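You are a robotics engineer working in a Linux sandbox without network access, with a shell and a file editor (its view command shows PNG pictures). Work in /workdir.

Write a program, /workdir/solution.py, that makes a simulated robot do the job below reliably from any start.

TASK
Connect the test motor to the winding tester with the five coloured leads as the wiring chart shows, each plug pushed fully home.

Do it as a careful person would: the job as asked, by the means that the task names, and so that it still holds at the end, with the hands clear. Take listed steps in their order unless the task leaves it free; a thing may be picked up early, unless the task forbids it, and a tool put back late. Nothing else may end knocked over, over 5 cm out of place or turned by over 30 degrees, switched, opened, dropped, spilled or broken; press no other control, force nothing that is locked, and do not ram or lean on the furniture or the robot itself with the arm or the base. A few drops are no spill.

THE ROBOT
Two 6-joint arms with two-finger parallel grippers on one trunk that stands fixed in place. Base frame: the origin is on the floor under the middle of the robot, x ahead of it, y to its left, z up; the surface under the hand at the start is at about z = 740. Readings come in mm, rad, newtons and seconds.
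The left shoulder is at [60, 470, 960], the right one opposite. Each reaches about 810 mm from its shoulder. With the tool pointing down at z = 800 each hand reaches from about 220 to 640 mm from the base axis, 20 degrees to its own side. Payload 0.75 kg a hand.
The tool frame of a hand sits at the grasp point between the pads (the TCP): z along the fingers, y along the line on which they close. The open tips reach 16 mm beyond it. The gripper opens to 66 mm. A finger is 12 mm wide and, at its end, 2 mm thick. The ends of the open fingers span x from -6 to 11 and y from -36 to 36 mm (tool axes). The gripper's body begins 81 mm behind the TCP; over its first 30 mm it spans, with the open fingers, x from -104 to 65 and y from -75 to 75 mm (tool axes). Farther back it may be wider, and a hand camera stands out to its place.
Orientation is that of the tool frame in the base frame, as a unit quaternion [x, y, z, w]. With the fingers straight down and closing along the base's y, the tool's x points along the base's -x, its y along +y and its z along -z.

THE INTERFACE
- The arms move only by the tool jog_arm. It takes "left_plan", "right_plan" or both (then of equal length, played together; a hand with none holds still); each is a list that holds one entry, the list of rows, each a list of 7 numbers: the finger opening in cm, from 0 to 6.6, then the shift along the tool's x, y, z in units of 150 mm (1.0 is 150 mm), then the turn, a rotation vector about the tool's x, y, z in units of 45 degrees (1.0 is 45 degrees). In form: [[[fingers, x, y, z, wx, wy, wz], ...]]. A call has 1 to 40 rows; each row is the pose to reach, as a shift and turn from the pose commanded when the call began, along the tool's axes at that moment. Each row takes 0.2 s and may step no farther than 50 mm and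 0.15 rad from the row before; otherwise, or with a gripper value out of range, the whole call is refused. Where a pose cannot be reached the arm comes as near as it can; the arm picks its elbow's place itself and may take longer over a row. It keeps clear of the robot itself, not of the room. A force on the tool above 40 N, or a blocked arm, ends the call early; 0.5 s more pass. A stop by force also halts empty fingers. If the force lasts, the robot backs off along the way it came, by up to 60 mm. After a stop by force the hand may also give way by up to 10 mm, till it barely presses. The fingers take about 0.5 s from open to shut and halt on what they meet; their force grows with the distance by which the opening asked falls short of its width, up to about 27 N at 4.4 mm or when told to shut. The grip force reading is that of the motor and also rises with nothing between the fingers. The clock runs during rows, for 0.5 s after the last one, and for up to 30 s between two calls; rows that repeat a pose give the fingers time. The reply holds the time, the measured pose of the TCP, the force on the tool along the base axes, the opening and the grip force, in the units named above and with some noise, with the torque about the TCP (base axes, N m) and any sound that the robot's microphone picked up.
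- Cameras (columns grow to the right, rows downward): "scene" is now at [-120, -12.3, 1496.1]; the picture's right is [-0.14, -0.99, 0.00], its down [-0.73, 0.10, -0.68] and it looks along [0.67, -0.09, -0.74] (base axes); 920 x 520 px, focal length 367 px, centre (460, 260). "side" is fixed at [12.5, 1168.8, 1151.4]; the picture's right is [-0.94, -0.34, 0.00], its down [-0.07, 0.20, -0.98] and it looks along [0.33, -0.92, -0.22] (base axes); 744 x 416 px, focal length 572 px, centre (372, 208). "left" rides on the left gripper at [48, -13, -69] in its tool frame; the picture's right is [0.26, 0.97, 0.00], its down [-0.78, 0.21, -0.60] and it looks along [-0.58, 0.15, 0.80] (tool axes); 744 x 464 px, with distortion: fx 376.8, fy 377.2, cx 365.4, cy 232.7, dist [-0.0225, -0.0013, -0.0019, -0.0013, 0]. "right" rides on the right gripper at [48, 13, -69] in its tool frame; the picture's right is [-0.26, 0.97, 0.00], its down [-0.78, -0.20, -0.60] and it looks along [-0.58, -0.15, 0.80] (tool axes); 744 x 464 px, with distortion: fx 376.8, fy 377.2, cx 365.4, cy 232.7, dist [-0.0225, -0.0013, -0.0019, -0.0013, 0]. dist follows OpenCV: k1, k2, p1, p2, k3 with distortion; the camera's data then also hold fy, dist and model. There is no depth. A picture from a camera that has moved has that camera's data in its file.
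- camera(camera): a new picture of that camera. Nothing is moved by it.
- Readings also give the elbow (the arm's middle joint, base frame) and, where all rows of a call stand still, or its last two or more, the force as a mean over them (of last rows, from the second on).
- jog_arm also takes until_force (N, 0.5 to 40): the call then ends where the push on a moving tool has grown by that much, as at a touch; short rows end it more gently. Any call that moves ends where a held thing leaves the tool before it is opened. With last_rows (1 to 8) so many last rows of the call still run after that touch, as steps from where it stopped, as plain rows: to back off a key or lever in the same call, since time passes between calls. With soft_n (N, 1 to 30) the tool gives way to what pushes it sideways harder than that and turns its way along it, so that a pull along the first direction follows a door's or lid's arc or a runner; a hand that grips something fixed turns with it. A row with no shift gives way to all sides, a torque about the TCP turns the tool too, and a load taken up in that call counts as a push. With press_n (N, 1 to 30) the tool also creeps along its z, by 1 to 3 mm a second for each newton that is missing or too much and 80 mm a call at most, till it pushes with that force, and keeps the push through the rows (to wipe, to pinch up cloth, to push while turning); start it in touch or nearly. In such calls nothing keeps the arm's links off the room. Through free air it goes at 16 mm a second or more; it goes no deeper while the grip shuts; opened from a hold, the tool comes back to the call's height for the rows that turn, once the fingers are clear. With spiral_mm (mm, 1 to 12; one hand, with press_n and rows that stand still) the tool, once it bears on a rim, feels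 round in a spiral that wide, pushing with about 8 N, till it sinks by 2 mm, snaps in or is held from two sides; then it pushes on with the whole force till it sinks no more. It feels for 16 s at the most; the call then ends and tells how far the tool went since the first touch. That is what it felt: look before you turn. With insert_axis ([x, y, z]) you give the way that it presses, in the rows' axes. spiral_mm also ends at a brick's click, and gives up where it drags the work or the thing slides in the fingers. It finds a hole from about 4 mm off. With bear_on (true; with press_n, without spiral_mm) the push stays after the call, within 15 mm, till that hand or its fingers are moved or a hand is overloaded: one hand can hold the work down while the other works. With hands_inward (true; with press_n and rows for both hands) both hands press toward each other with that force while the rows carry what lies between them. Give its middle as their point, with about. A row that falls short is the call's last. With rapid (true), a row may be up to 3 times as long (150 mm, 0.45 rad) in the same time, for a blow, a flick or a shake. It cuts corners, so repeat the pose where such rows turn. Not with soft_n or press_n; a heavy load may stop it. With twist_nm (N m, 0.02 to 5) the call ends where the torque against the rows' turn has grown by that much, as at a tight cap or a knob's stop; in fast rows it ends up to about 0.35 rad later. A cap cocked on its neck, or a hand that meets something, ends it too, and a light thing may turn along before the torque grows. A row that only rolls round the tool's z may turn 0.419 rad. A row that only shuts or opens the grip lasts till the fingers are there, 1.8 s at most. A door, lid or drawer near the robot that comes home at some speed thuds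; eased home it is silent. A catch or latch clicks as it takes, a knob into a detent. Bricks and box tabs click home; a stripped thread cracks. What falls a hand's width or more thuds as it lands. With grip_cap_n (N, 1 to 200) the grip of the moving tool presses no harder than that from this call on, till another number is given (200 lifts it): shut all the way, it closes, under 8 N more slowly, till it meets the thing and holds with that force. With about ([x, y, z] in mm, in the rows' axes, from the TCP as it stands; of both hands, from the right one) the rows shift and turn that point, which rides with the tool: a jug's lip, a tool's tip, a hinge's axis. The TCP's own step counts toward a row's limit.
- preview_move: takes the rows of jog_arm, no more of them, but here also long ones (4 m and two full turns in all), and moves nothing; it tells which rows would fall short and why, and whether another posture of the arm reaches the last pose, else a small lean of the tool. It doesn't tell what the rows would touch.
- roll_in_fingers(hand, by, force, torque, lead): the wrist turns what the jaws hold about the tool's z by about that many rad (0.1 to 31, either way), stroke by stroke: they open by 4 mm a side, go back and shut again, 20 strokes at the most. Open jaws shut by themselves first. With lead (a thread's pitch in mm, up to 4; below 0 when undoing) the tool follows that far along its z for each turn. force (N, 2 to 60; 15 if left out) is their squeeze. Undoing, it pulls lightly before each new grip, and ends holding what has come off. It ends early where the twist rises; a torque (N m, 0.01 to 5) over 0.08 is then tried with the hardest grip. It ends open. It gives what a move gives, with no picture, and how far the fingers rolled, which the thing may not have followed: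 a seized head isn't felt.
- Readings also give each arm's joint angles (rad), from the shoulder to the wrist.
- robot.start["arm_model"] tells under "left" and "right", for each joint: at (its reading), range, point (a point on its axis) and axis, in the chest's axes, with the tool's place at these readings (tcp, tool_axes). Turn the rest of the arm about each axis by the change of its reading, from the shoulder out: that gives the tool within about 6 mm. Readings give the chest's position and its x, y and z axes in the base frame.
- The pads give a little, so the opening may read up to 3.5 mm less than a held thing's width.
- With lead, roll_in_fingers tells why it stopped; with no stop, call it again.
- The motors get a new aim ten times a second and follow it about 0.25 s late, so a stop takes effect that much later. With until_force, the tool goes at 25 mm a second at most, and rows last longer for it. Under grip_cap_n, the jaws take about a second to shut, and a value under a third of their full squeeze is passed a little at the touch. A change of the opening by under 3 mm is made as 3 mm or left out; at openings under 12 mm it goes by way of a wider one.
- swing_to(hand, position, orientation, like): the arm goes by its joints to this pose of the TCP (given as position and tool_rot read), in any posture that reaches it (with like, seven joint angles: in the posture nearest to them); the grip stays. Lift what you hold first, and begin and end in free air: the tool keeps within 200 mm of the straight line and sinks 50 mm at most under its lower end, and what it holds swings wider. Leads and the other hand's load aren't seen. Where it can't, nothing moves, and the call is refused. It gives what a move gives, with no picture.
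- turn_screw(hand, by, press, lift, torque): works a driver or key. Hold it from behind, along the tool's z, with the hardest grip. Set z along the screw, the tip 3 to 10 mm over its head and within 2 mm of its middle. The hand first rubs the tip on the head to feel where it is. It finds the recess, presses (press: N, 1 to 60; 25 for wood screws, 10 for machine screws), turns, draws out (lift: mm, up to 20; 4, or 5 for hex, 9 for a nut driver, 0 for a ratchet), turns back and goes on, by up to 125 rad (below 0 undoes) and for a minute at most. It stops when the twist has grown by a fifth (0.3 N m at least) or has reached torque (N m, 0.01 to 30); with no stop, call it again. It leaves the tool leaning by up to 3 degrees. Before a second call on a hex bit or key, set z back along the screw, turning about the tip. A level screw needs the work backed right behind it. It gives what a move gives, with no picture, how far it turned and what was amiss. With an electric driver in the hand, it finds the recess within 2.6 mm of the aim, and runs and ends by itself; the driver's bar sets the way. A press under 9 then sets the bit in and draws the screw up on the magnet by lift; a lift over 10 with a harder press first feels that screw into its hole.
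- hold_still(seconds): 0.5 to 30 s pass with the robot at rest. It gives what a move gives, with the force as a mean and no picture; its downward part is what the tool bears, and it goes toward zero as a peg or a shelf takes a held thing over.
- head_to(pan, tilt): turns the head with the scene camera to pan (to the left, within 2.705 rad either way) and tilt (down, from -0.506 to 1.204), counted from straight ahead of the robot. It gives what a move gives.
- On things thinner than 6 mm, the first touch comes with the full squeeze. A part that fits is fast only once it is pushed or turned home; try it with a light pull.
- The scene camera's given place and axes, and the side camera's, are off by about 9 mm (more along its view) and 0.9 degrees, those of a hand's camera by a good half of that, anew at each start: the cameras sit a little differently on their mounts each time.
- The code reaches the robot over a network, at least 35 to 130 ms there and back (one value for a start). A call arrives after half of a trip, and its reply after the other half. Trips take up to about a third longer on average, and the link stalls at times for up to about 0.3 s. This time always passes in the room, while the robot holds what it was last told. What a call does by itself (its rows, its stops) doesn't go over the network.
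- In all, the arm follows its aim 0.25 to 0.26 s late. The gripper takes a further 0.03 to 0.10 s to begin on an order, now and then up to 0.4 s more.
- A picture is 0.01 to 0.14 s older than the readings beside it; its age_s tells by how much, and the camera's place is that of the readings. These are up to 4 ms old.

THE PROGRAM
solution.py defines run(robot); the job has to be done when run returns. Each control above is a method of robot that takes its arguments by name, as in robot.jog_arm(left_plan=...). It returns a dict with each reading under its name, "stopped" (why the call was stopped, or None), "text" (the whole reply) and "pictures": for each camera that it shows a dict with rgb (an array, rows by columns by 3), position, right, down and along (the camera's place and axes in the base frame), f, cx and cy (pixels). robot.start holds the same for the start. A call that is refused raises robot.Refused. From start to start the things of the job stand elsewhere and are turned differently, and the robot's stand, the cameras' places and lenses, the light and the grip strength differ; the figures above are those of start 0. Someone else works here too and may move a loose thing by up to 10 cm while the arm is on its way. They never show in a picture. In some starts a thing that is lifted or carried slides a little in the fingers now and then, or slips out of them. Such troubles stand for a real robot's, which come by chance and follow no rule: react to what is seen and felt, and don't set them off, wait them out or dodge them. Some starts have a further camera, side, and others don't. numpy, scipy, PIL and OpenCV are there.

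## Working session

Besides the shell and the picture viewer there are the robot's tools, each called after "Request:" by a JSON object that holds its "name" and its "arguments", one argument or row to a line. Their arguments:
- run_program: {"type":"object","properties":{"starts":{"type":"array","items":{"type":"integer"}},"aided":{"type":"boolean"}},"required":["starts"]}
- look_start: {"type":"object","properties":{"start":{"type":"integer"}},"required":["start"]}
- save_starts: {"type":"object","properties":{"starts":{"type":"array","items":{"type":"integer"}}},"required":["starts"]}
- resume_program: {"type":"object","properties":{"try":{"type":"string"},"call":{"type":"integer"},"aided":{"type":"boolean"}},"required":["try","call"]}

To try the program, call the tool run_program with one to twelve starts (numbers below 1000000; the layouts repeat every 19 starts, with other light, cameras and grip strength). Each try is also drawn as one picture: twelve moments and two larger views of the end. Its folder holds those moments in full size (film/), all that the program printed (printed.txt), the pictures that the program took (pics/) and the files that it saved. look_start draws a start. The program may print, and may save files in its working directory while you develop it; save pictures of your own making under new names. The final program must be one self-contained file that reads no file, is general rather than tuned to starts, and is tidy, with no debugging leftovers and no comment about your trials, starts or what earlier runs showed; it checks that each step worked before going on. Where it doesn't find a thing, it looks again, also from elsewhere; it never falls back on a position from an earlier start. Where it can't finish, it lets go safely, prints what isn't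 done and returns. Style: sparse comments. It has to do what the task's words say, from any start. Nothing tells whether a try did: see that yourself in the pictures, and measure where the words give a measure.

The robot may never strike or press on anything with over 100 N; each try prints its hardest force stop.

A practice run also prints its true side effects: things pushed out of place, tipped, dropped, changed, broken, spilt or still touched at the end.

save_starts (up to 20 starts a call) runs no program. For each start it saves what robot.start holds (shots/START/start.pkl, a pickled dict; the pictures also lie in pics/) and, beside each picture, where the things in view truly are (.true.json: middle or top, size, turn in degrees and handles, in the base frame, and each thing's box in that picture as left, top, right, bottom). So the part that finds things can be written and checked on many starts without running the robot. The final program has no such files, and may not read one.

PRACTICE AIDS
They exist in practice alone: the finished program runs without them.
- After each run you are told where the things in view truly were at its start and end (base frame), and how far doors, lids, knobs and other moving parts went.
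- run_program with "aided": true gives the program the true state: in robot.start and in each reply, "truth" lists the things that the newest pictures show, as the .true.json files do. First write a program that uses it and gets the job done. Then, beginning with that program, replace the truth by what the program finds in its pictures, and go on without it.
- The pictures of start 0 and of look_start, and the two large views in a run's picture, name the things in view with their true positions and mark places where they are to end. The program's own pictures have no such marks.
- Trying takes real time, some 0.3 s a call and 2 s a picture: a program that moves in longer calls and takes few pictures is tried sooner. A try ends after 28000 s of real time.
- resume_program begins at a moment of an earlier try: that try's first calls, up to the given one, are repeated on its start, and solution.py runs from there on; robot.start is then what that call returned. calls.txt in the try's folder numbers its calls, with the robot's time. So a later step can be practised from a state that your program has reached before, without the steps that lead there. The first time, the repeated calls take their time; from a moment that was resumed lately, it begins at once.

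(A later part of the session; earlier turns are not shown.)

```bash
cd /workdir && ls && wc -l src/* dev/*.py
```

```text
dev
mont.py
pics
runs
shots
solution.py
src
start0
view
   88 src/a_geom.py
   46 src/b_kin.py
   88 src/c_arm.py
   90 src/d_edges.py
   52 src/e_hand.py
  106 src/f_plug.py
   53 src/g_panel.py
    1 dev/am.py
   39 dev/base.py
   24 dev/e1.py
   25 dev/e2.py
   27 dev/e3.py
   26 dev/e4.py
   38 dev/e5.py
   37 dev/e6.py
   32 dev/e7.py
   27 dev/e8.py
   15 dev/f1.py
   20 dev/g1.py
   40 dev/g2.py
   13 dev/g3.py
   19 dev/g4.py
   59 dev/g5.py
   25 dev/g6.py
   16 dev/k1.py
   19 dev/k2.py
   15 dev/k3.py
   12 dev/k4.py
   12 dev/k5.py
   57 dev/lib.py
   13 dev/log.py
   16 dev/t1.py
   16 dev/t2.py
   24 dev/t3.py
    8 dev/t4.py
   31 dev/t5.py
   34 dev/t6.py
   29 dev/tools.py
 1292 total
```

```bash
cd /workdir && cat src/a_geom.py src/b_kin.py src/c_arm.py
```

```text
import numpy as np
import cv2
from scipy.optimize import least_squares
from scipy.spatial.transform import Rotation


def unit(v):
    v = np.asarray(v, float)
    return v / np.maximum(np.linalg.norm(v, axis=-1, keepdims=True), 1e-9)


def frame(position=(0, 0, 0), axes=None):
    T = np.eye(4)
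    T[:3, 3] = position
    if axes is not None:
        T[:3, :3] = axes
    return T


def turn(vector):
    return frame(axes=Rotation.from_rotvec(vector).as_matrix())


def yawed(position, yaw):
    return frame(position) @ turn([0, 0, yaw])


def twist(x):
    """Pose from a shift (mm) and a rotation vector (rad)."""
    return frame(x[:3]) @ turn(x[3:6])


def untwist(T):
    return np.r_[T[:3, 3], Rotation.from_matrix(T[:3, :3]).as_rotvec()]


def inv(T):
    return frame(-T[:3, :3].T @ T[:3, 3], T[:3, :3].T)


def apply(T, points):
    return np.asarray(points, float) @ T[:3, :3].T + T[:3, 3]


def heading(T):
    return float(np.arctan2(T[1, 0], T[0, 0]))


def wrap(angle):
    return (angle + np.pi) % (2 * np.pi) - np.pi


def lookup(image, uv):
    """Bilinear samples of an image at an array of pixel positions."""
    flat = np.asarray(uv, np.float32).reshape(-1, 2)
    count = len(flat)
    flat = np.concatenate([flat, np.zeros((-count % 1024, 2), np.float32)]).reshape(-1, 1024, 2)
    out = cv2.remap(image, flat, None, cv2.INTER_LINEAR, borderMode=cv2.BORDER_REPLICATE)
    return out.reshape(-1, *image.shape[2:])[:count].reshape(*np.shape(uv)[:-1], *image.shape[2:])


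class Shot:
    """A picture and its lens."""

    def __init__(self, data):
        self.image = cv2.GaussianBlur(np.asarray(data["rgb"], np.float32), (0, 0), 0.6)
        self.height, self.width = self.image.shape[:2]
        self.focal = np.array([data["f"], data.get("fy", data["f"])], float)
        self.centre = np.array([data["cx"], data["cy"]], float)
        self.dist = np.asarray(data.get("dist", np.zeros(5)), float)
        axes = np.array([data["right"], data["down"], data["along"]], float).T
        self.pose = frame(data["position"], Rotation.from_matrix(axes).as_matrix())

    def project(self, points):
        depth = np.maximum(points[..., 2], 5.0)
        x, y = np.clip(points[..., 0] / depth, -2, 2), np.clip(points[..., 1] / depth, -2, 2)
        k1, k2, p1, p2, k3 = self.dist
        r2 = x * x + y * y
        gain = 1 + r2 * (k1 + r2 * (k2 + r2 * k3))
        u = x * gain + 2 * p1 * x * y + p2 * (r2 + 2 * x * x)
        v = y * gain + 2 * p2 * x * y + p1 * (r2 + 2 * y * y)
        return np.stack([u, v], -1) * self.focal + self.centre

    def see(self, points):
        return self.project(apply(inv(self.pose), points))

    def inside(self, uv, margin=3):
        return ((uv >= margin) & (uv <= np.array([self.width, self.height]) - 1 - margin)).all(-1)
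JOINTS = [0, 1, 3, 4, 5, 6]


class Kinematics:
    """The six moving joints of one arm."""

    def __init__(self, model, chest):
        self.zero = np.array(model["at"], float)[JOINTS]
        self.limits = np.array(model["range"], float)[JOINTS]
        self.points = apply(chest, np.array(model["point"], float)[JOINTS])
        self.axes = unit(np.array(model["axis"], float)[JOINTS] @ chest[:3, :3].T)
        tool = Rotation.from_matrix(np.array(model["tool_axes"], float).T).as_matrix()
        self.home = chest @ frame(model["tcp"], tool)

    def chain(self, q):
        """Tool pose, and a point and the axis of each joint."""
        turns = Rotation.from_rotvec(self.axes * (q - self.zero)[:, None]).as_matrix()
        R, p = np.eye(3), np.zeros(3)
        points, axes = np.zeros((6, 3)), np.zeros((6, 3))
        for j in range(6):
            points[j], axes[j] = R @ self.points[j] + p, R @ self.axes[j]
            R = R @ turns[j]
            p = points[j] - R @ self.points[j]
        return frame(p, R) @ self.home, points, axes

    def pose(self, q):
        return self.chain(q)[0]

    def jacobian(self, q):
        T, points, axes = self.chain(q)
        return T, np.vstack([np.cross(axes, T[:3, 3] - points).T, axes.T])

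    def solve(self, goal, q, rounds=30):
        """Joints for a pose, found from q onward, and how far they miss it (mm)."""
        q = np.array(q, float)
        weight = np.array([1, 1, 1, 200, 200, 200.0])
        for _ in range(rounds):
            T, J = self.jacobian(q)
            spin = Rotation.from_matrix(goal[:3, :3] @ T[:3, :3].T).as_rotvec()
            miss = np.r_[goal[:3, 3] - T[:3, 3], spin] * weight
            if np.linalg.norm(miss) < 0.01:
                break
            J = J * weight[:, None]
            step = np.linalg.solve(J.T @ J + 4 * np.eye(6), J.T @ miss)
            q = np.clip(q + step / max(1, np.abs(step).max() / 0.4), *self.limits.T)
        return q, float(np.linalg.norm(miss))
DEAD_BAND = np.array([5.8, 12.8, 8.0, 2.0, 2.0, 2.0]) / 1000
STIFFNESS = np.array([75.0, 270.0, 270.0, 60.0, 110.0, 30.0]) * 1000


def attitude(yaw, pitch, roll=0.0):
    """Tool axes with the camera ahead: fingers down, leaning forward by pitch, rolled about the heading."""
    return Rotation.from_euler("ZXY", [yaw, roll, -pitch]).as_matrix() @ np.diag([1.0, -1, -1])


class Arm:
    """Moves one arm to poses as it reads them, making up for its soft, sticky joints."""

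    def __init__(self, robot, side):
        self.robot, self.side = robot, side
        self.sign = 1 if side == "left" else -1
        axes = Rotation.from_matrix(np.array(robot.start["chest axes"]).T).as_matrix()
        self.kin = Kinematics(robot.start["arm_model"][side], frame(robot.start["chest position"], axes))
        self.read(robot.start)
        self.opening = min(self.gap, 66.0)
        self.aim = self.q.copy()
        self.sag = np.zeros(6)

    def read(self, reply):
        def get(name):
            return np.array(reply[f"{self.side}_{name}"], float)

        joints = get("joint angles")[JOINTS]
        T, J = self.kin.jacobian(joints)
        spin = Rotation.from_quat(get("tool_rot")) * Rotation.from_matrix(T[:3, :3].T)
        weight = 1 / np.repeat([0.12, 0.001], 3)
        miss = np.r_[get("position") - T[:3, 3], spin.as_rotvec()] * weight
        A = np.vstack([J * weight[:, None], np.eye(6) / 0.0008])
        self.q = joints + np.linalg.lstsq(A, np.r_[miss, np.zeros(6)], rcond=None)[0]
        self.pose = self.kin.pose(self.q)
        self.force = get("mean force" if f"{self.side}_mean force" in reply else "wrist_force")
        self.gap = float(get("finger_gap"))
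        self.reply = reply

    def send(self, aims, **options):
        """Play joint aims as rows; False if the call was stopped."""
        back = inv(self.kin.pose(self.aim))
        rows = []
        for q in aims:
            x = untwist(back @ self.kin.pose(q))
            rows.append([self.opening / 10, *(x[:3] / 150).tolist(), *(x[3:] / (np.pi / 4)).tolist()])
        self.read(self.robot.jog_arm(**{f"{self.side}_plan": [rows]}, **options))
        done = self.reply["stopped"] is None
        self.aim = np.array(aims[-1] if done else self.q)
        return done

    def steps(self, start, end, pace):
        """Joint aims from start to end, close enough together to be rows."""
        poses = [self.kin.pose(q) for q in np.linspace(start, end, 7)]
        moves = np.array([untwist(inv(a) @ b) for a, b in zip(poses, poses[1:])])
        size = max(np.linalg.norm(moves[:, :3], axis=1).max() / pace, np.linalg.norm(moves[:, 3:], axis=1).max() / 0.13)
        return list(np.linspace(start, end, int(6 * size) + 2)[1:])

    def lead(self, q, travel):
        """The aim under which the joints come to rest at q after sliding that way."""
        lag = np.where(np.abs(travel) > 0.0009, DEAD_BAND * np.sign(travel), self.aim - self.sag - q)
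        return q + self.sag + np.clip(lag, -DEAD_BAND, DEAD_BAND)

    def follow(self, waypoints, pace=40.0, hold=0):
        """Go through free air by these joint positions, and learn where the dead band lies."""
        before = ([self.q] + list(waypoints))[-2]
        corners = [self.aim] + [q + self.sag for q in waypoints[:-1]]
        corners.append(self.lead(waypoints[-1], waypoints[-1] - before))
        aims = [q for a, b in zip(corners, corners[1:]) for q in self.steps(a, b, pace)]
        aims += aims[-1:] * hold
        for k in range(0, len(aims), 20):
            if not self.send(aims[k:k + 20]):
                return False
        lag, moved = self.aim - self.q, self.q - before
        gain = np.where(np.abs(moved) > 0.003, 0.6, 0.0)
        self.sag += gain * (lag - DEAD_BAND * np.sign(moved) - self.sag)
        self.sag = np.clip(self.sag, lag - DEAD_BAND - 0.002, lag + DEAD_BAND + 0.002)
        self.sag[3:] *= 0.5
        return True

    def move(self, *poses, **options):
        waypoints = [self.q]
        for T in poses:
            waypoints.append(self.kin.solve(T, waypoints[-1])[0])
        return self.follow(waypoints[1:], **options)

    def grip(self, opening):
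        self.opening = opening
        return self.send([self.aim] * 3)
```

```bash
cd /workdir && cat src/d_edges.py src/e_hand.py src/f_plug.py src/g_panel.py
```

```text
def outline(corners, spacing):
    """Points and tangents along straight edges, given as pairs of ends."""
    points, tangents = [], []
    for a, b in np.asarray(corners, float):
        count = max(1, int(round(np.linalg.norm(b - a) / spacing)))
        points.append(a + np.outer((np.arange(count) + 0.5) / count, b - a))
        tangents.append(np.tile(unit(b - a), (count, 1)))
    return np.vstack(points), np.vstack(tangents)


def find_edges(shot, uv, normal, reach, want):
    """Offset (px) and strength of the best edge along each normal.

    want is the expected step in log colour along the normal; a zero row accepts any step."""
    steps = np.arange(-reach - 1.5, reach + 1.6, 0.5)
    along = normal[:, None, None, ::-1] * [1, -1] * np.array([-1.5, 0, 1.5])[:, None]
    profile = lookup(shot.image, uv[:, None, None] + steps[:, None, None] * normal[:, None, None] + along).mean(2)
    slope = profile[:, 4:] - profile[:, :-4]
    slope /= np.percentile(profile, 50, axis=1, keepdims=True) * 0.5 + np.percentile(profile, 90, axis=1, keepdims=True) * 0.5 + 8
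    signed = np.einsum("nsc,nc->ns", slope, unit(want))
    strength = np.where(want.any(1)[:, None], signed, np.linalg.norm(slope, axis=2))
    left, middle, right = strength[:, :-2], strength[:, 1:-1], strength[:, 2:]
    steps = steps[3:-3]
    merit = np.where((middle >= left) & (middle > right), middle, 0) * np.exp(-0.5 * (steps / reach) ** 2)
    pick = np.arange(len(uv)), merit.argmax(1)
    bend = np.maximum(2 * middle - left - right, 1e-6)[pick]
    offset = steps[pick[1]] + np.clip(0.25 * (right - left)[pick] / bend, -0.25, 0.25)
    return offset, np.where(merit[pick] > 0, middle[pick], 0)


def edge_normals(shot, pose, points, tangents):
    uv = shot.project(apply(pose, points))
    return uv, unit(shot.project(apply(pose, points + 0.1 * tangents)) - uv)[:, ::-1] * [1, -1]


def lattice(*axes):
    """All combinations of the given shifts and turns; each axis is (half width, count) or None."""
    lines = [np.linspace(-a[0], a[0], a[1]) if a else [0.0] for a in axes + (None,) * (6 - len(axes))]
    return np.stack(np.meshgrid(*lines), -1).reshape(-1, 6)


def nudge(shot, model, pose, offsets, across, hidden=None):
    """The pose, of those at these offsets, where the model's outline lies best on the picture."""
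    points, tangents, want, weight = model(inv(pose)[:3, 3])
    pick = np.flatnonzero(want.any(1))
    pick = pick[::1 + len(pick) // 90]
    points, want, weight = points[pick], unit(want[pick]), weight[pick]
    normal = edge_normals(shot, pose, points, tangents[pick])[1] * across
    uv = shot.project(apply(pose, points + offsets[:, None, :3] + np.cross(offsets[:, None, 3:], points)))
    outer, inner = lookup(shot.image, uv + normal), lookup(shot.image, uv - normal)
    step = np.clip((((outer - inner) / (0.5 * (outer + inner) + 8)) * want).sum(2), -0.2, 0.5) * shot.inside(uv)
    if hidden is not None:
        step = np.where(lookup(hidden, uv) > 0, 0.1, step)
    return pose @ twist(offsets[(step @ weight).argmax()])


class Fit:
    """A model's pose in a camera, drawn to the edges in a picture from a guess with known spread.

    model(eye) gives the points, tangents, expected colour steps and weights of the edges seen from eye."""

    def __init__(self, shot, model, guess, spread, reaches, hidden=None, start=None):
        spread = np.asarray(spread, float)
        trust = np.linalg.inv(spread if spread.ndim == 2 else np.diag(spread ** 2))
        self.pose = guess if start is None else start
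        self.spread, self.share, self.count = np.linalg.inv(trust), 0.0, 0
        for reach in reaches:
            points, tangents, want, weight = model(inv(self.pose)[:3, 3])
            uv, normal = edge_normals(shot, self.pose, points, tangents)
            keep = shot.inside(uv, reach + 3)
            if hidden is not None:
                keep &= lookup(hidden, uv) == 0
            if keep.sum() < 8:
                return
            points, want, weight, uv, normal = points[keep], want[keep], weight[keep], uv[keep], normal[keep]
            offset, strength = find_edges(shot, uv, normal, reach, want)
            target = uv + offset[:, None] * normal
            weight = weight * np.clip((strength - 0.03) / 0.2, 0, 1)
            for width in np.geomspace(0.6 * reach, max(0.6, 0.2 * reach), 4):
                seen = apply(self.pose, points)
                miss = ((target - shot.project(seen)) * normal).sum(1)
                pull = normal * shot.focal / seen[:, 2:]
                pull = np.c_[pull, -(pull * seen[:, :2]).sum(1) / seen[:, 2]] @ self.pose[:3, :3]
                J = np.c_[pull, np.cross(points, pull)]
                w = weight / (1 + (miss / width) ** 2) ** 2 / (1.5 * width) ** 2
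                self.spread = np.linalg.inv(J.T @ (w[:, None] * J) + trust)
                self.pose = self.pose @ twist(self.spread @ (J.T @ (w * miss) - trust @ untwist(inv(guess) @ self.pose)))
            self.points, self.target, self.miss = points, target, miss
            self.good = (np.abs(miss) < 1.2) & (strength > 0.08)
            self.share, self.count = float(self.good.mean()), int(self.good.sum())
# One finger in tool axes, y counted from half the opening: the edges of its end, and hulls of its blade and shoulder.
FINGER_EDGES = [[(5, 1.8, 16), (10, 12.3, -8)], [(-4.8, 0, 16), (5, 0, 16)], [(-13, 2.1, -8), (-4.8, 0, 16)]]
FINGER_HULLS = [
    [(5, 0, 16), (5, 1.8, 16), (-4.8, 0, 16), (-4.8, 1.8, 16), (15.2, 5.8, -37), (15.8, 24.5, -37), (-30, 7, -56), (-30, 30, -56)],
    [(x, y, z) for x, z in ((15, -37), (21, -41), (26, -47), (27.5, -55), (24, -66), (0, -66)) for y in (6.5, 26)],
]


class Eye:
    """A hand's camera, placed on the hand by where it sees the fingertips."""

    def __init__(self, arm):
        self.arm = arm
        self.mount, self.share = None, 0.0

    def look(self):
        return self.adopt(self.arm.robot.camera(camera=self.arm.side)["pictures"][self.arm.side])

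    def adopt(self, picture):
        shot = Shot(picture)
        if self.share < 0.97 and self.arm.gap > 24:
            self.calibrate(shot)
        shot.pose = self.arm.pose @ self.mount
        shot.fingers = self.fingers(shot)
        return shot

    def finger_points(self, points):
        points = np.asarray(points, float) + [0, self.arm.gap / 2, 0]
        return points, points * [1, -1, 1]

    def calibrate(self, shot):
        near, far = self.finger_points(FINGER_EDGES)
        points, tangents = outline(np.vstack([near, far[:, ::-1]]), 1.5)

        def model(eye):
            return points, tangents, np.ones((len(points), 3)), np.ones(len(points))

        given = inv(shot.pose) @ self.arm.pose
        start = nudge(shot, model, given, lattice((22, 21), (16, 15), (22, 21)), 9)
        start = nudge(shot, model, start, lattice((5, 15), (3, 9), (6, 17)), 3)
        fit = Fit(shot, model, given, [8, 8, 8, 0.008, 0.008, 0.008], (6, 4, 3), start=start)
        if fit.share >= self.share:
            self.mount, self.share = inv(fit.pose), fit.share

    def fingers(self, shot):
        mask = np.zeros((shot.height, shot.width), np.uint8)
        for hull in FINGER_HULLS:
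            for points in self.finger_points(hull):
                seen = apply(inv(self.mount), points)
                uv = seen[:, :2] / np.maximum(seen[:, 2:], 3) * shot.focal + shot.centre
                cv2.fillConvexPoly(mask, cv2.convexHull(np.round(uv).astype(np.int32)), 255)
        return cv2.dilate(mask, np.ones((7, 7), np.uint8))
# A plug's frame lies in the front face of its six-sided body, x along the pin.
PIN, BODY, RELIEF, RADIUS = 18.0, 36.0, 11.0, 8.0
TABLE, LYING = 740.0, 746.9
# Each colour against the bench's green: log red/green and log blue/green.
TINTS = {"red": (1.3, 0.1), "yellow": (0.45, -1.1), "blue": (-0.2, 0.8), "green": (-0.6, -0.4), "black": None}
STEPS = {"red": (-0.8, 0.45, 0.35), "yellow": (-0.5, -0.2, 0.8), "blue": (0.45, 0.45, -0.75),
         "green": (0.7, -0.6, 0.4), "black": (0.2, 0.9, 0.35)}


def colour_maps(shot):
    """How much each pixel looks like each lead's colour, from 0 to 1."""
    if not hasattr(shot, "maps"):
        logs = np.log(shot.image + 5)
        tint = logs[..., ::2] - logs[..., 1:2]
        bench = (tint[..., 0] < -0.07) & (tint[..., 0] > -0.45) & (np.abs(tint[..., 1] + 0.12) < 0.2) & (shot.fingers == 0)
        bench &= logs[..., 1] > np.log(60)
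        tint -= np.median(tint[bench], axis=0) if bench.sum() > 2000 else np.array([-0.2, -0.12], np.float32)
        small = cv2.resize(logs[..., 1], None, fx=0.125, fy=0.125, interpolation=cv2.INTER_AREA)
        level = np.median(logs[..., 1][bench]) if bench.sum() > 2000 else np.log(125)
        around = np.minimum(cv2.morphologyEx(small, cv2.MORPH_CLOSE, np.ones((11, 11))), level + 0.2)
        shade = cv2.resize(around, (shot.width, shot.height)) - logs[..., 1]
        shot.maps = {}
        for name, way in TINTS.items():
            if way is None:
                grey = np.clip(1.6 - np.linalg.norm(tint - [0.2, 0.14], axis=2) / 0.15, 0, 1)
                value = np.clip((shade - 0.35) / 0.3, 0, 1) * grey
            else:
                along, across = np.moveaxis(tint @ (np.array([way, (way[1], -way[0])]).T / np.dot(way, way)), 2, 0)
                value = np.clip((along - 1.2 * np.abs(across) - 0.2) / 0.25, 0, 1)
            shot.maps[name] = (value * (shot.fingers == 0)).astype(np.float32)
    return shot.maps


def patch(us, vs):
    return np.array([(u, v, 0.0) for u in us for v in vs])


SHAPE = [(patch(np.linspace(-33, -3, 7), (-5.5, -2, 2, 5.5)), 0.8), (patch((-39, -42, -45), (0,)), 0.1),
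         (patch((-49, -53), (0,)), 0.1), (patch(np.linspace(-33, -3, 7), (-11, 11)), -0.6),
         (patch((3, 6), (-6, -3, 3, 6)), -0.3), (patch((-41, -46), (-8, 8)), -0.3)]


def spot_plug(shot, colour, centre, reach):
    """The best match to a plug lying on the bench within reach of a place: score and pose."""
    seen = colour_maps(shot)[colour]
    grid = np.mgrid[-reach:reach:1.5, -reach:reach:1.5].transpose(1, 2, 0) + centre[:2]
    uv = shot.see(np.dstack([grid, np.full(grid.shape[:2], LYING + 2)]))
    ground = lookup(seen, uv) * shot.inside(uv, 0)
    thick = cv2.blur(ground, (7, 7))
    places = np.argwhere((thick > 0.6) & (thick >= cv2.dilate(thick, np.ones((3, 3))) - 0.15))
    if len(places) == 0:
        return 0.0, None
    places = places[np.argsort(-cv2.blur(ground, (13, 13))[tuple(places.T)], kind="stable")]
    places = places[::1 + len(places) // 1500]
    points = np.vstack([p for p, _ in SHAPE]) + [BODY / 2, 0, 0]
    weights = np.concatenate([np.full(len(p), w / len(p)) for p, w in SHAPE])
    best = 0.0, None
    for yaw in np.radians(np.arange(-180, 180, 6)):
        score = lookup(ground, (places[:, None] + apply(turn([0, 0, yaw]), points)[:, :2] / 1.5)[..., ::-1]) @ weights
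        if score.max() > best[0]:
            best = float(score.max()), yawed([*grid[tuple(places[score.argmax()])], LYING], yaw) @ frame([BODY / 2, 0, 0])
    return best


def plug_edges(colour):
    """The edge model of a plug of that colour."""
    angles = np.radians(np.arange(0, 360, 60))
    corners = RADIUS * np.c_[np.zeros(6), np.cos(angles), np.sin(angles)]
    faces = unit(corners + np.roll(corners, -1, 0))
    x = np.array([1.0, 0, 0])

    def model(eye):
        facing = faces @ eye > RADIUS * 0.87
        side = unit(np.cross(x, eye))
        parts = []

        def add(a, b, outward, want, weight, clear=0.0):
            points, tangents = outline([(a, b)], 1.3)
            tangents *= np.sign(np.cross(tangents, points - eye) @ outward)[:, None]
            keep = np.abs(points @ side) >= clear
            parts.append(np.c_[points, tangents, np.tile([*want, weight], (len(points), 1))][keep])

        for k in range(6):
            a, b = corners[k], corners[(k + 1) % 6]
            if facing[k] != facing[k - 1]:
                add(a - 1.5 * x, a - (BODY - 1.5) * x, a, STEPS[colour], 1.0)
            elif facing[k] and abs(a @ side) < 6:
                add(a - 1.5 * x, a - (BODY - 1.5) * x, side, (0, 0, 0), 0.7)
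            for end, way, clear in ((0.0, 1, 2.8), (-BODY, -1, 5.5)):
                if facing[k] != (way * (eye[0] - end) > 0):
                    add(0.9 * a + 0.1 * b + end * x, 0.1 * a + 0.9 * b + end * x, way * x, STEPS[colour], 2.0, clear)
        for s in (side, -side):
            add(1.7 * s + 2 * x, 1.7 * s + (PIN - 4) * x, s, (0, 0, 0), 0.15)
            add(4.1 * s - (BODY + 3) * x, 3.1 * s - (BODY + RELIEF - 1) * x, s, STEPS[colour], 0.4)
        add(PIN * x - 0.7 * side, PIN * x + 0.7 * side, x, (0, 0, 0), 1.5)
        rows = np.vstack(parts)
        return rows[:, :3], rows[:, 3:6], rows[:, 6:9], rows[:, 9]

    return model


def fit_lying(shot, colour, pose):
    """Refine the pose of a plug that was spotted on the bench."""
    model, guess = plug_edges(colour), inv(shot.pose) @ pose
    start = nudge(shot, model, guess, lattice((6, 11), (5, 13), (8, 5), None, None, (0.12, 7)), 2, shot.fingers)
    return Fit(shot, model, guess, [5, 5, 10, 0.08, 0.08, 0.1], (4, 3, 2.5), shot.fingers, start)
# A panel's frame lies in its middle socket, x into the box and z up. Sockets are named from left to right.
SOCKET_HEIGHT, PITCH, DISC, HOLE = 780.0, 40.0, 11.0, 2.5
TESTER = {"name": "tester", "sockets": ("L1", "L2", "L3", "T", "E"), "face": (120.0, 35.0),
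          "steps": np.array([(0.2, 1, 1), (0, 0.15, 1), (1, 0.7, 0.2), (1, 1, 1), (1, 0.35, 0.8)]), "bench": (-1, -0.3, -0.7)}
MOTOR = {"name": "motor", "sockets": ("V", "U", "PE", "W", "PTC"), "face": (108.0, 34.0),
         "steps": -np.ones((5, 3)), "bench": (0.6, 1, 0.7)}
SOCKET_Y = PITCH * np.arange(2.0, -3, -1)


def ring(radius, count):
    angles = (np.arange(count) + 0.5) * 2 * np.pi / count
    return radius * np.c_[np.zeros(count), np.cos(angles), np.sin(angles)]


def spot_panel(shot, kind, centre, reach, step=2.5):
    """The best match to the row of five socket discs within reach of a place: score and pose."""
    grid = np.mgrid[-reach[0] - 30:reach[0] + 30:step, -reach[1] - 90:reach[1] + 90:step].transpose(1, 2, 0) + centre[:2]
    places = np.dstack([grid, np.full(grid.shape[:2], SOCKET_HEIGHT)])[:, :, None]
    logs = np.log(shot.image + 8)
    uv = shot.see(places + ring(15, 8))
    change = lookup(logs, uv) - lookup(logs, shot.see(places + ring(7, 8)))
    seen = shot.inside(uv).all(2)
    discs = []
    for want in unit(kind["steps"]):
        along = change @ want
        along -= 0.7 * np.linalg.norm(change - along[..., None] * want, axis=-1)
        discs.append((np.clip(along, -0.3, 0.6).mean(2) / 0.6 * seen).astype(np.float32))
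    cells = np.mgrid[:grid.shape[0], :grid.shape[1]].transpose(1, 2, 0)
    best = 0.0, None
    for yaw in np.radians(np.arange(-24, 25, 2)):
        for scale in (0.92, 0.96, 1.0, 1.04, 1.08):
            way = np.array([-np.sin(yaw), np.cos(yaw)]) * scale / step
            score = sum(lookup(disc, (cells + y * way)[..., ::-1]) for disc, y in zip(discs, SOCKET_Y)) / 5
            if score.max() > best[0]:
                best = float(score.max()), yawed(places.reshape(-1, 3)[score.argmax()], yaw)
    return best


def panel_edges(kind):
    """The edge model of a panel: disc rims, holes and the face's lower edge."""
    rows = []
    for y, want in zip(SOCKET_Y, kind["steps"]):
        for radius, count, step, weight in ((DISC, 36, want, 1.0),):
            rim = ring(radius, count)
            rows.append(np.c_[rim + [0, y, 0], np.cross([1, 0, 0], rim) / radius, np.tile([*step, weight], (count, 1))])
    half, top = kind["face"]
    low = TABLE - SOCKET_HEIGHT
    points, tangents = outline([[(0, 8 - half, low), (0, half - 8, low)]], 5)
    rows.append(np.c_[points, tangents, np.tile([*kind["bench"], 0.01], (len(points), 1))])
    points, tangents = outline([[(0, 8 - half, top), (0, half - 8, top)]], 5)
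    rows.append(np.c_[points, tangents, np.tile([0, 0, 0, 0.01], (len(points), 1))])
    rows = np.vstack(rows)
    return lambda eye: (rows[:, :3], rows[:, 3:6], rows[:, 6:9], rows[:, 9])
```

```bash
cd /workdir && cat dev/lib.py dev/log.py dev/e8.py dev/tools.py; cat dev/t6.py
```

```text
import sys,glob
sys.path.insert(0,'/workdir/dev')
from tools import *
from am import ARM_MODEL
for f in sorted(glob.glob('/workdir/src/[a-y]_*.py')): exec(open(f).read())
def rz(a): return Rot.from_rotvec([0,0,a]).as_matrix()
def ry(a): return Rot.from_rotvec([0,a,0]).as_matrix()
def rx(a): return Rot.from_rotvec([a,0,0]).as_matrix()
def flip(h,p,r=0):
    h,p,r=np.radians([h,p,r]); return rz(h)@rx(r)@ry(-p)@np.diag([1.,-1,-1])
KIN={s:Kinematics(ARM_MODEL[s],frame([0,0,960])) for s in('left','right')}
def start(n): return pickle.load(open(f'/workdir/shots/{n}/start.pkl','rb'))
def truths(n):
    out={}
    for f in glob.glob(f'/workdir/shots/{n}/pics/*.true.json'):
        d=json.load(open(f)); d=d if isinstance(d,list) else d.get('things',d)
        for t in d:
            c=t.get('centre'); 
            if c is not None: out[(t['name'],tuple(np.round(c,-1)))]=t
    return list(out.values())
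def load(run):
    """list of dicts: camera pictures with the note that follows them"""
    st,L=pickle.load(open(f'/workdir/runs/{run}/log.pkl','rb'))
    files=[f for f in sorted(glob.glob(f'/workdir/runs/{run}/pics/*.png'),key=lambda f:int(f.split('/')[-1].split('_')[0])) if not f.split('/')[-1].startswith('000_')]
    out=[]; last=st
    for k,e in enumerate(L):
        if e[0]=='camera':
            cam=e[2]['camera']; d=dict(e[4][cam]); f=files[len(out)]; assert f.endswith(cam+'.png'),(f,cam)
            d.update(file=f,cam=cam,truth=e[3].get('truth'),reading=last,n=e[1])
            if k+1<len(L) and L[k+1][0]=='note': d.update(tag=L[k+1][2],**L[k+1][3])
            out.append(d)
        elif e[0]!='note': last=e[3]
    return st,L,out
def rgb(d): return cv2.imread(d['file'])[...,::-1]
def shot_of(d): return Shot(dict(d,rgb=rgb(d)))
class FakeArm:
    def __init__(s,side): s.side=side; s.sign=1 if side=='left' else -1
def hand_shots(run):
    st,L,P=load(run); eyes={s:Eye(FakeArm(s)) for s in('left','right')}
    for p in P:
        if p['cam'] in eyes:
            e=eyes[p['cam']]; r=p['reading']; c=p['cam']
            e.arm.pose=p.get('pose',frame(r[c+'_position'],Rot.from_quat(r[c+'_tool_rot']).as_matrix())); e.arm.gap=r[c+'_finger_gap']
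            yield p,e,e.adopt(dict(p,rgb=rgb(p)))
def runs_of(*pre): return sorted([f.split('/')[-1] for q in pre for f in glob.glob(f'/workdir/runs/{q}_start*')],key=lambda s:int(s.split('start')[1]))
def bgr(shot,g=0.7): return np.ascontiguousarray((255*(np.clip(shot.image[...,::-1],0,255)/255)**g).astype(np.uint8))
def draw_fit(im,shot,fit,s=1,o=(0,0)):
    uv=shot.project(apply(fit.pose,fit.points))
    for p,g in zip(uv,fit.good):
        cv2.circle(im,tuple(np.round(((p-o+.5)*s-.5)*16).astype(int)),14,(0,255,255) if g else (0,0,255),-1,cv2.LINE_AA,4)
    return im
def zoom(shot,c,w,h,s,fit=None,g=0.7):
    x=int(np.clip(c[0]-w//2,0,shot.width-w)); y=int(np.clip(c[1]-h//2,0,shot.height-h))
    im=cv2.resize(bgr(shot,g)[y:y+h,x:x+w],None,fx=s,fy=s,interpolation=cv2.INTER_CUBIC)
    for f in (fit if isinstance(fit,list) else [fit]):
        if f is not None and hasattr(f,'points'): draw_fit(im,shot,f,s,(x,y))
    return im
import pickle, time
np.set_printoptions(precision=2, suppress=True, linewidth=170)
class Tap:
    def __init__(s,robot): s.r=robot; s.start=robot.start; s.Refused=robot.Refused; s.log=[]; s.n=0
    def __getattr__(s,name):
        f=getattr(s.r,name)
        def g(**k):
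            o=f(**k); s.n+=1
            s.log.append((name,s.n,k,{a:b for a,b in o.items() if a!='pictures'},{c:{a:b for a,b in p.items() if a!='rgb'} for c,p in o.get('pictures',{}).items()}))
            return o
        return g
    def note(s,tag,**k): s.log.append(('note',s.n,tag,k))
    def save(s): pickle.dump(({a:b for a,b in s.start.items() if a!='pictures'},s.log),open('log.pkl','wb'))
def run(robot):
    robot=Tap(robot); rad=np.radians
    try:
        arms=[Arm(robot,s) for s in('left','right')]
        def pic(A,tag,**k):
            o=robot.camera(camera=A.side); robot.note(tag,side=A.side,q=A.q,aim=A.aim,pose=A.pose,gap=A.gap,**k); return o
        for A in arms:
            s=A.sign; T=frame([370,s*270,1070],attitude(s*rad(90),rad(32)))
            q,m=A.kin.solve(T,np.array([.5,0,1.3,0,1.5,-1.2]),60); like=np.zeros(7); like[JOINTS]=q
            o=robot.swing_to(hand=A.side,position=T[:3,3].tolist(),orientation=Rotation.from_matrix(T[:3,:3]).as_quat().tolist(),like=like.tolist())
            A.read(o); A.aim=q; print(m,q,(q-A.q)*1e3,o['clock'],o['text'].split('\n')[-1])
        robot.camera(camera='scene'); robot.note('scene')
        for A in arms:
            s=A.sign; pic(A,'survey')
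            A.move(frame([370,s*400,1070],attitude(s*rad(90),rad(32)))); pic(A,'survey')
            P=[t for t in robot.start['truth'] if 'plug' in t['name'] and s*t['centre'][1]>0]
            for t in P:
                if t['name'][:3] not in('bla','gre') and np.random.rand()<0.6: continue
                h=rad(t['yaw'])+s*np.pi/2; c=np.array(t['centre']); a=np.array([np.cos(h),np.sin(h),0])
                A.opening=66
                A.move(frame(c-25*a+[0,0,110],attitude(h,rad(32)))); pic(A,'hover',plug=t)
                if t['name'][:3] in('bla','gre'):
                    A.opening=32
                    A.move(frame(c-8*a+[0,0,50],attitude(h,rad(32)))); pic(A,'low',plug=t)
                    A.move(frame(c-25*a+[0,0,110],attitude(h,rad(32))))
            A.move(frame([370,s*270,1070],attitude(s*rad(90),rad(32))))
    finally: robot.save()
import pickle, json, sys
import numpy as np, cv2
sys.path.insert(0,'/workdir')
from mont import montage
from scipy.spatial.transform import Rotation as Rot
from scipy.optimize import least_squares
np.set_printoptions(precision=2, suppress=True, linewidth=170)
K=np.array([[376.8,0,365.4],[0,377.2,232.7],[0,0,1]]); D=np.array([-0.0225,-0.0013,-0.0019,-0.0013,0])
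def proj(X):
    X=np.asarray(X,float).reshape(-1,3)
    return cv2.projectPoints(X,np.zeros(3),np.zeros(3),K,D)[0].reshape(-1,2)
def pics(run):
    L=pickle.load(open(f'/workdir/runs/{run}/log.pkl','rb'))
    return [(e[1],e[2],e[3]['pictures'][e[1]],e[4],e[3].get('truth')) for e in L if e[0]=='pic']
def camRT(p): return np.array([p['right'],p['down'],p['along']]).T, np.array(p['position'])
def plot(series,w=330,h=240,title=''):
    """series: list of (x,y,style)"""
    im=np.full((h,w,3),255,np.uint8); cols=[(200,0,0),(0,0,220),(0,150,0),(0,0,0),(200,0,200),(0,160,200)]
    X=np.concatenate([np.asarray(s[0],float) for s in series]); Y=np.concatenate([np.asarray(s[1],float) for s in series])
    x0,x1,y0,y1=X.min(),X.max()+1e-9,Y.min(),Y.max()+1e-9
    f=lambda x,y:(int(40+(x-x0)/(x1-x0)*(w-50)),int(h-18-(y-y0)/(y1-y0)*(h-36)))
    if y0<0<y1: cv2.line(im,f(x0,0),f(x1,0),(200,200,200))
    for k,s in enumerate(series):
        p=[f(x,y) for x,y in zip(s[0],s[1])]
        if len(s)<3 or s[2]=='-':
            for a,b in zip(p,p[1:]): cv2.line(im,a,b,cols[k%6],1,cv2.LINE_AA)
        for a in p: cv2.circle(im,a,1,cols[k%6],-1)
    for t,o in((f'{y1:.3g}',(0,20)),(f'{y0:.3g}',(0,h-18)),(f'{x0:.3g}',(30,h-3)),(f'{x1:.3g}',(w-40,h-3)),(title,(60,11))): cv2.putText(im,t,o,0,0.38,(0,0,0))
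    return im
from t5 import *
import lib
for side,kind,S in(('left',TESTER,yawed([541.5,142.1,780],np.radians(6))),('right',MOTOR,yawed([546.3,-179.2,780],np.radians(-5)))):
    data=[]; half=kind['face'][0]
    for k,(tag,e,sh,truth) in enumerate(old_shots('002_start0',side)):
        if k>6: break
        m=panel_edges(kind); g=inv(sh.pose)@S
        s0=nudge(sh,m,g,lattice((12,5),(15,21),(15,21),(0.06,5)),4,sh.fingers)
        s0=nudge(sh,m,s0,lattice((4,5),(2,5),(2,5),(0.03,5),None,(0.06,5)),2.5,sh.fingers)
        f=Fit(sh,m,g,[12,12,12,.07,.07,.07],(6,4,3,3),sh.fingers,s0)
        obs={}
        ok=(np.abs(f.points[:,2])<12)&(np.abs(f.miss)<2); obs['rim']=(f.target[ok],np.round(f.points[ok,1]/40)*40)
        for name,ends,want in(('low',[(0,8-half,-42),(0,half-8,-42)],kind['bench']),('top',[(0,8-half,35),(0,half-8,35)],(0,0,0)),('l',[(0,half,-35),(0,half,-5)],kind['bench']),('r',[(0,-half,-5),(0,-half,-35)],kind['bench'])):
            P,T=outline([ends],3); uv,nr=edge_normals(sh,f.pose,P,T); keep=sh.inside(uv,12)&(lookup(cv2.dilate(sh.fingers,np.ones((11,11))),uv)==0)
            if keep.sum()<4: continue
            o,st=find_edges(sh,uv[keep],nr[keep],6,np.tile(want,(keep.sum(),1)).astype(float)); t=uv[keep]+o[:,None]*nr[keep]
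            if (st>0.05).sum()>3: obs[name]=(t[st>0.05],None)
        data.append((sh,f.pose,obs))
    def res(x,split=False):
        out={}
        for k,(sh,T,obs) in enumerate(data):
            C=inv(T@twist(x[6+6*k:12+6*k]))
            for name,(uv,yc) in obs.items():
                ray=np.c_[cv2.undistortPoints(uv[:,None].astype(float),np.array([[sh.focal[0],0,sh.centre[0]],[0,sh.focal[1],sh.centre[1]],[0,0,1]]),sh.dist)[:,0],np.ones(len(uv))]@C[:3,:3].T
                p=C[:3,3]-ray*(C[0,3]/ray[:,:1]); y,z=p[:,1],p[:,2]
                r={'rim':lambda:(np.hypot((y-yc)/x[0],z/x[1])-1)*10.5,'low':lambda:z-x[2],'top':lambda:z-x[3],'l':lambda:y-x[4],'r':lambda:y-x[5]}[name]()
                out.setdefault(name,[]).append(r)
        if split: return {n:round(float(np.median(np.abs(np.concatenate(v)))),2) for n,v in out.items()}
        return np.concatenate([np.concatenate(v) for v in out.values()])
    r=least_squares(res,np.r_[10.5,10.5,-40,34,half,-half,np.zeros(6*len(data))],loss='soft_l1',f_scale=0.5,x_scale=np.r_[np.ones(6),np.tile([1,1,1,.01,.01,.01],len(data))],max_nfev=40)
    r=least_squares(res,r.x,loss='soft_l1',f_scale=0.1,x_scale=np.r_[np.ones(6),np.tile([1,1,1,.01,.01,.01],len(data))],max_nfev=60)
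    print(kind['name'],r.x[:6],res(r.x,True))
    for k,(sh,T,obs) in enumerate(data):
        d=untwist(inv(S)@sh.pose@T@twist(r.x[6+6*k:12+6*k])); print('  ',d[:3].round(1),np.degrees(d[3:]).round(1),list(obs))
```

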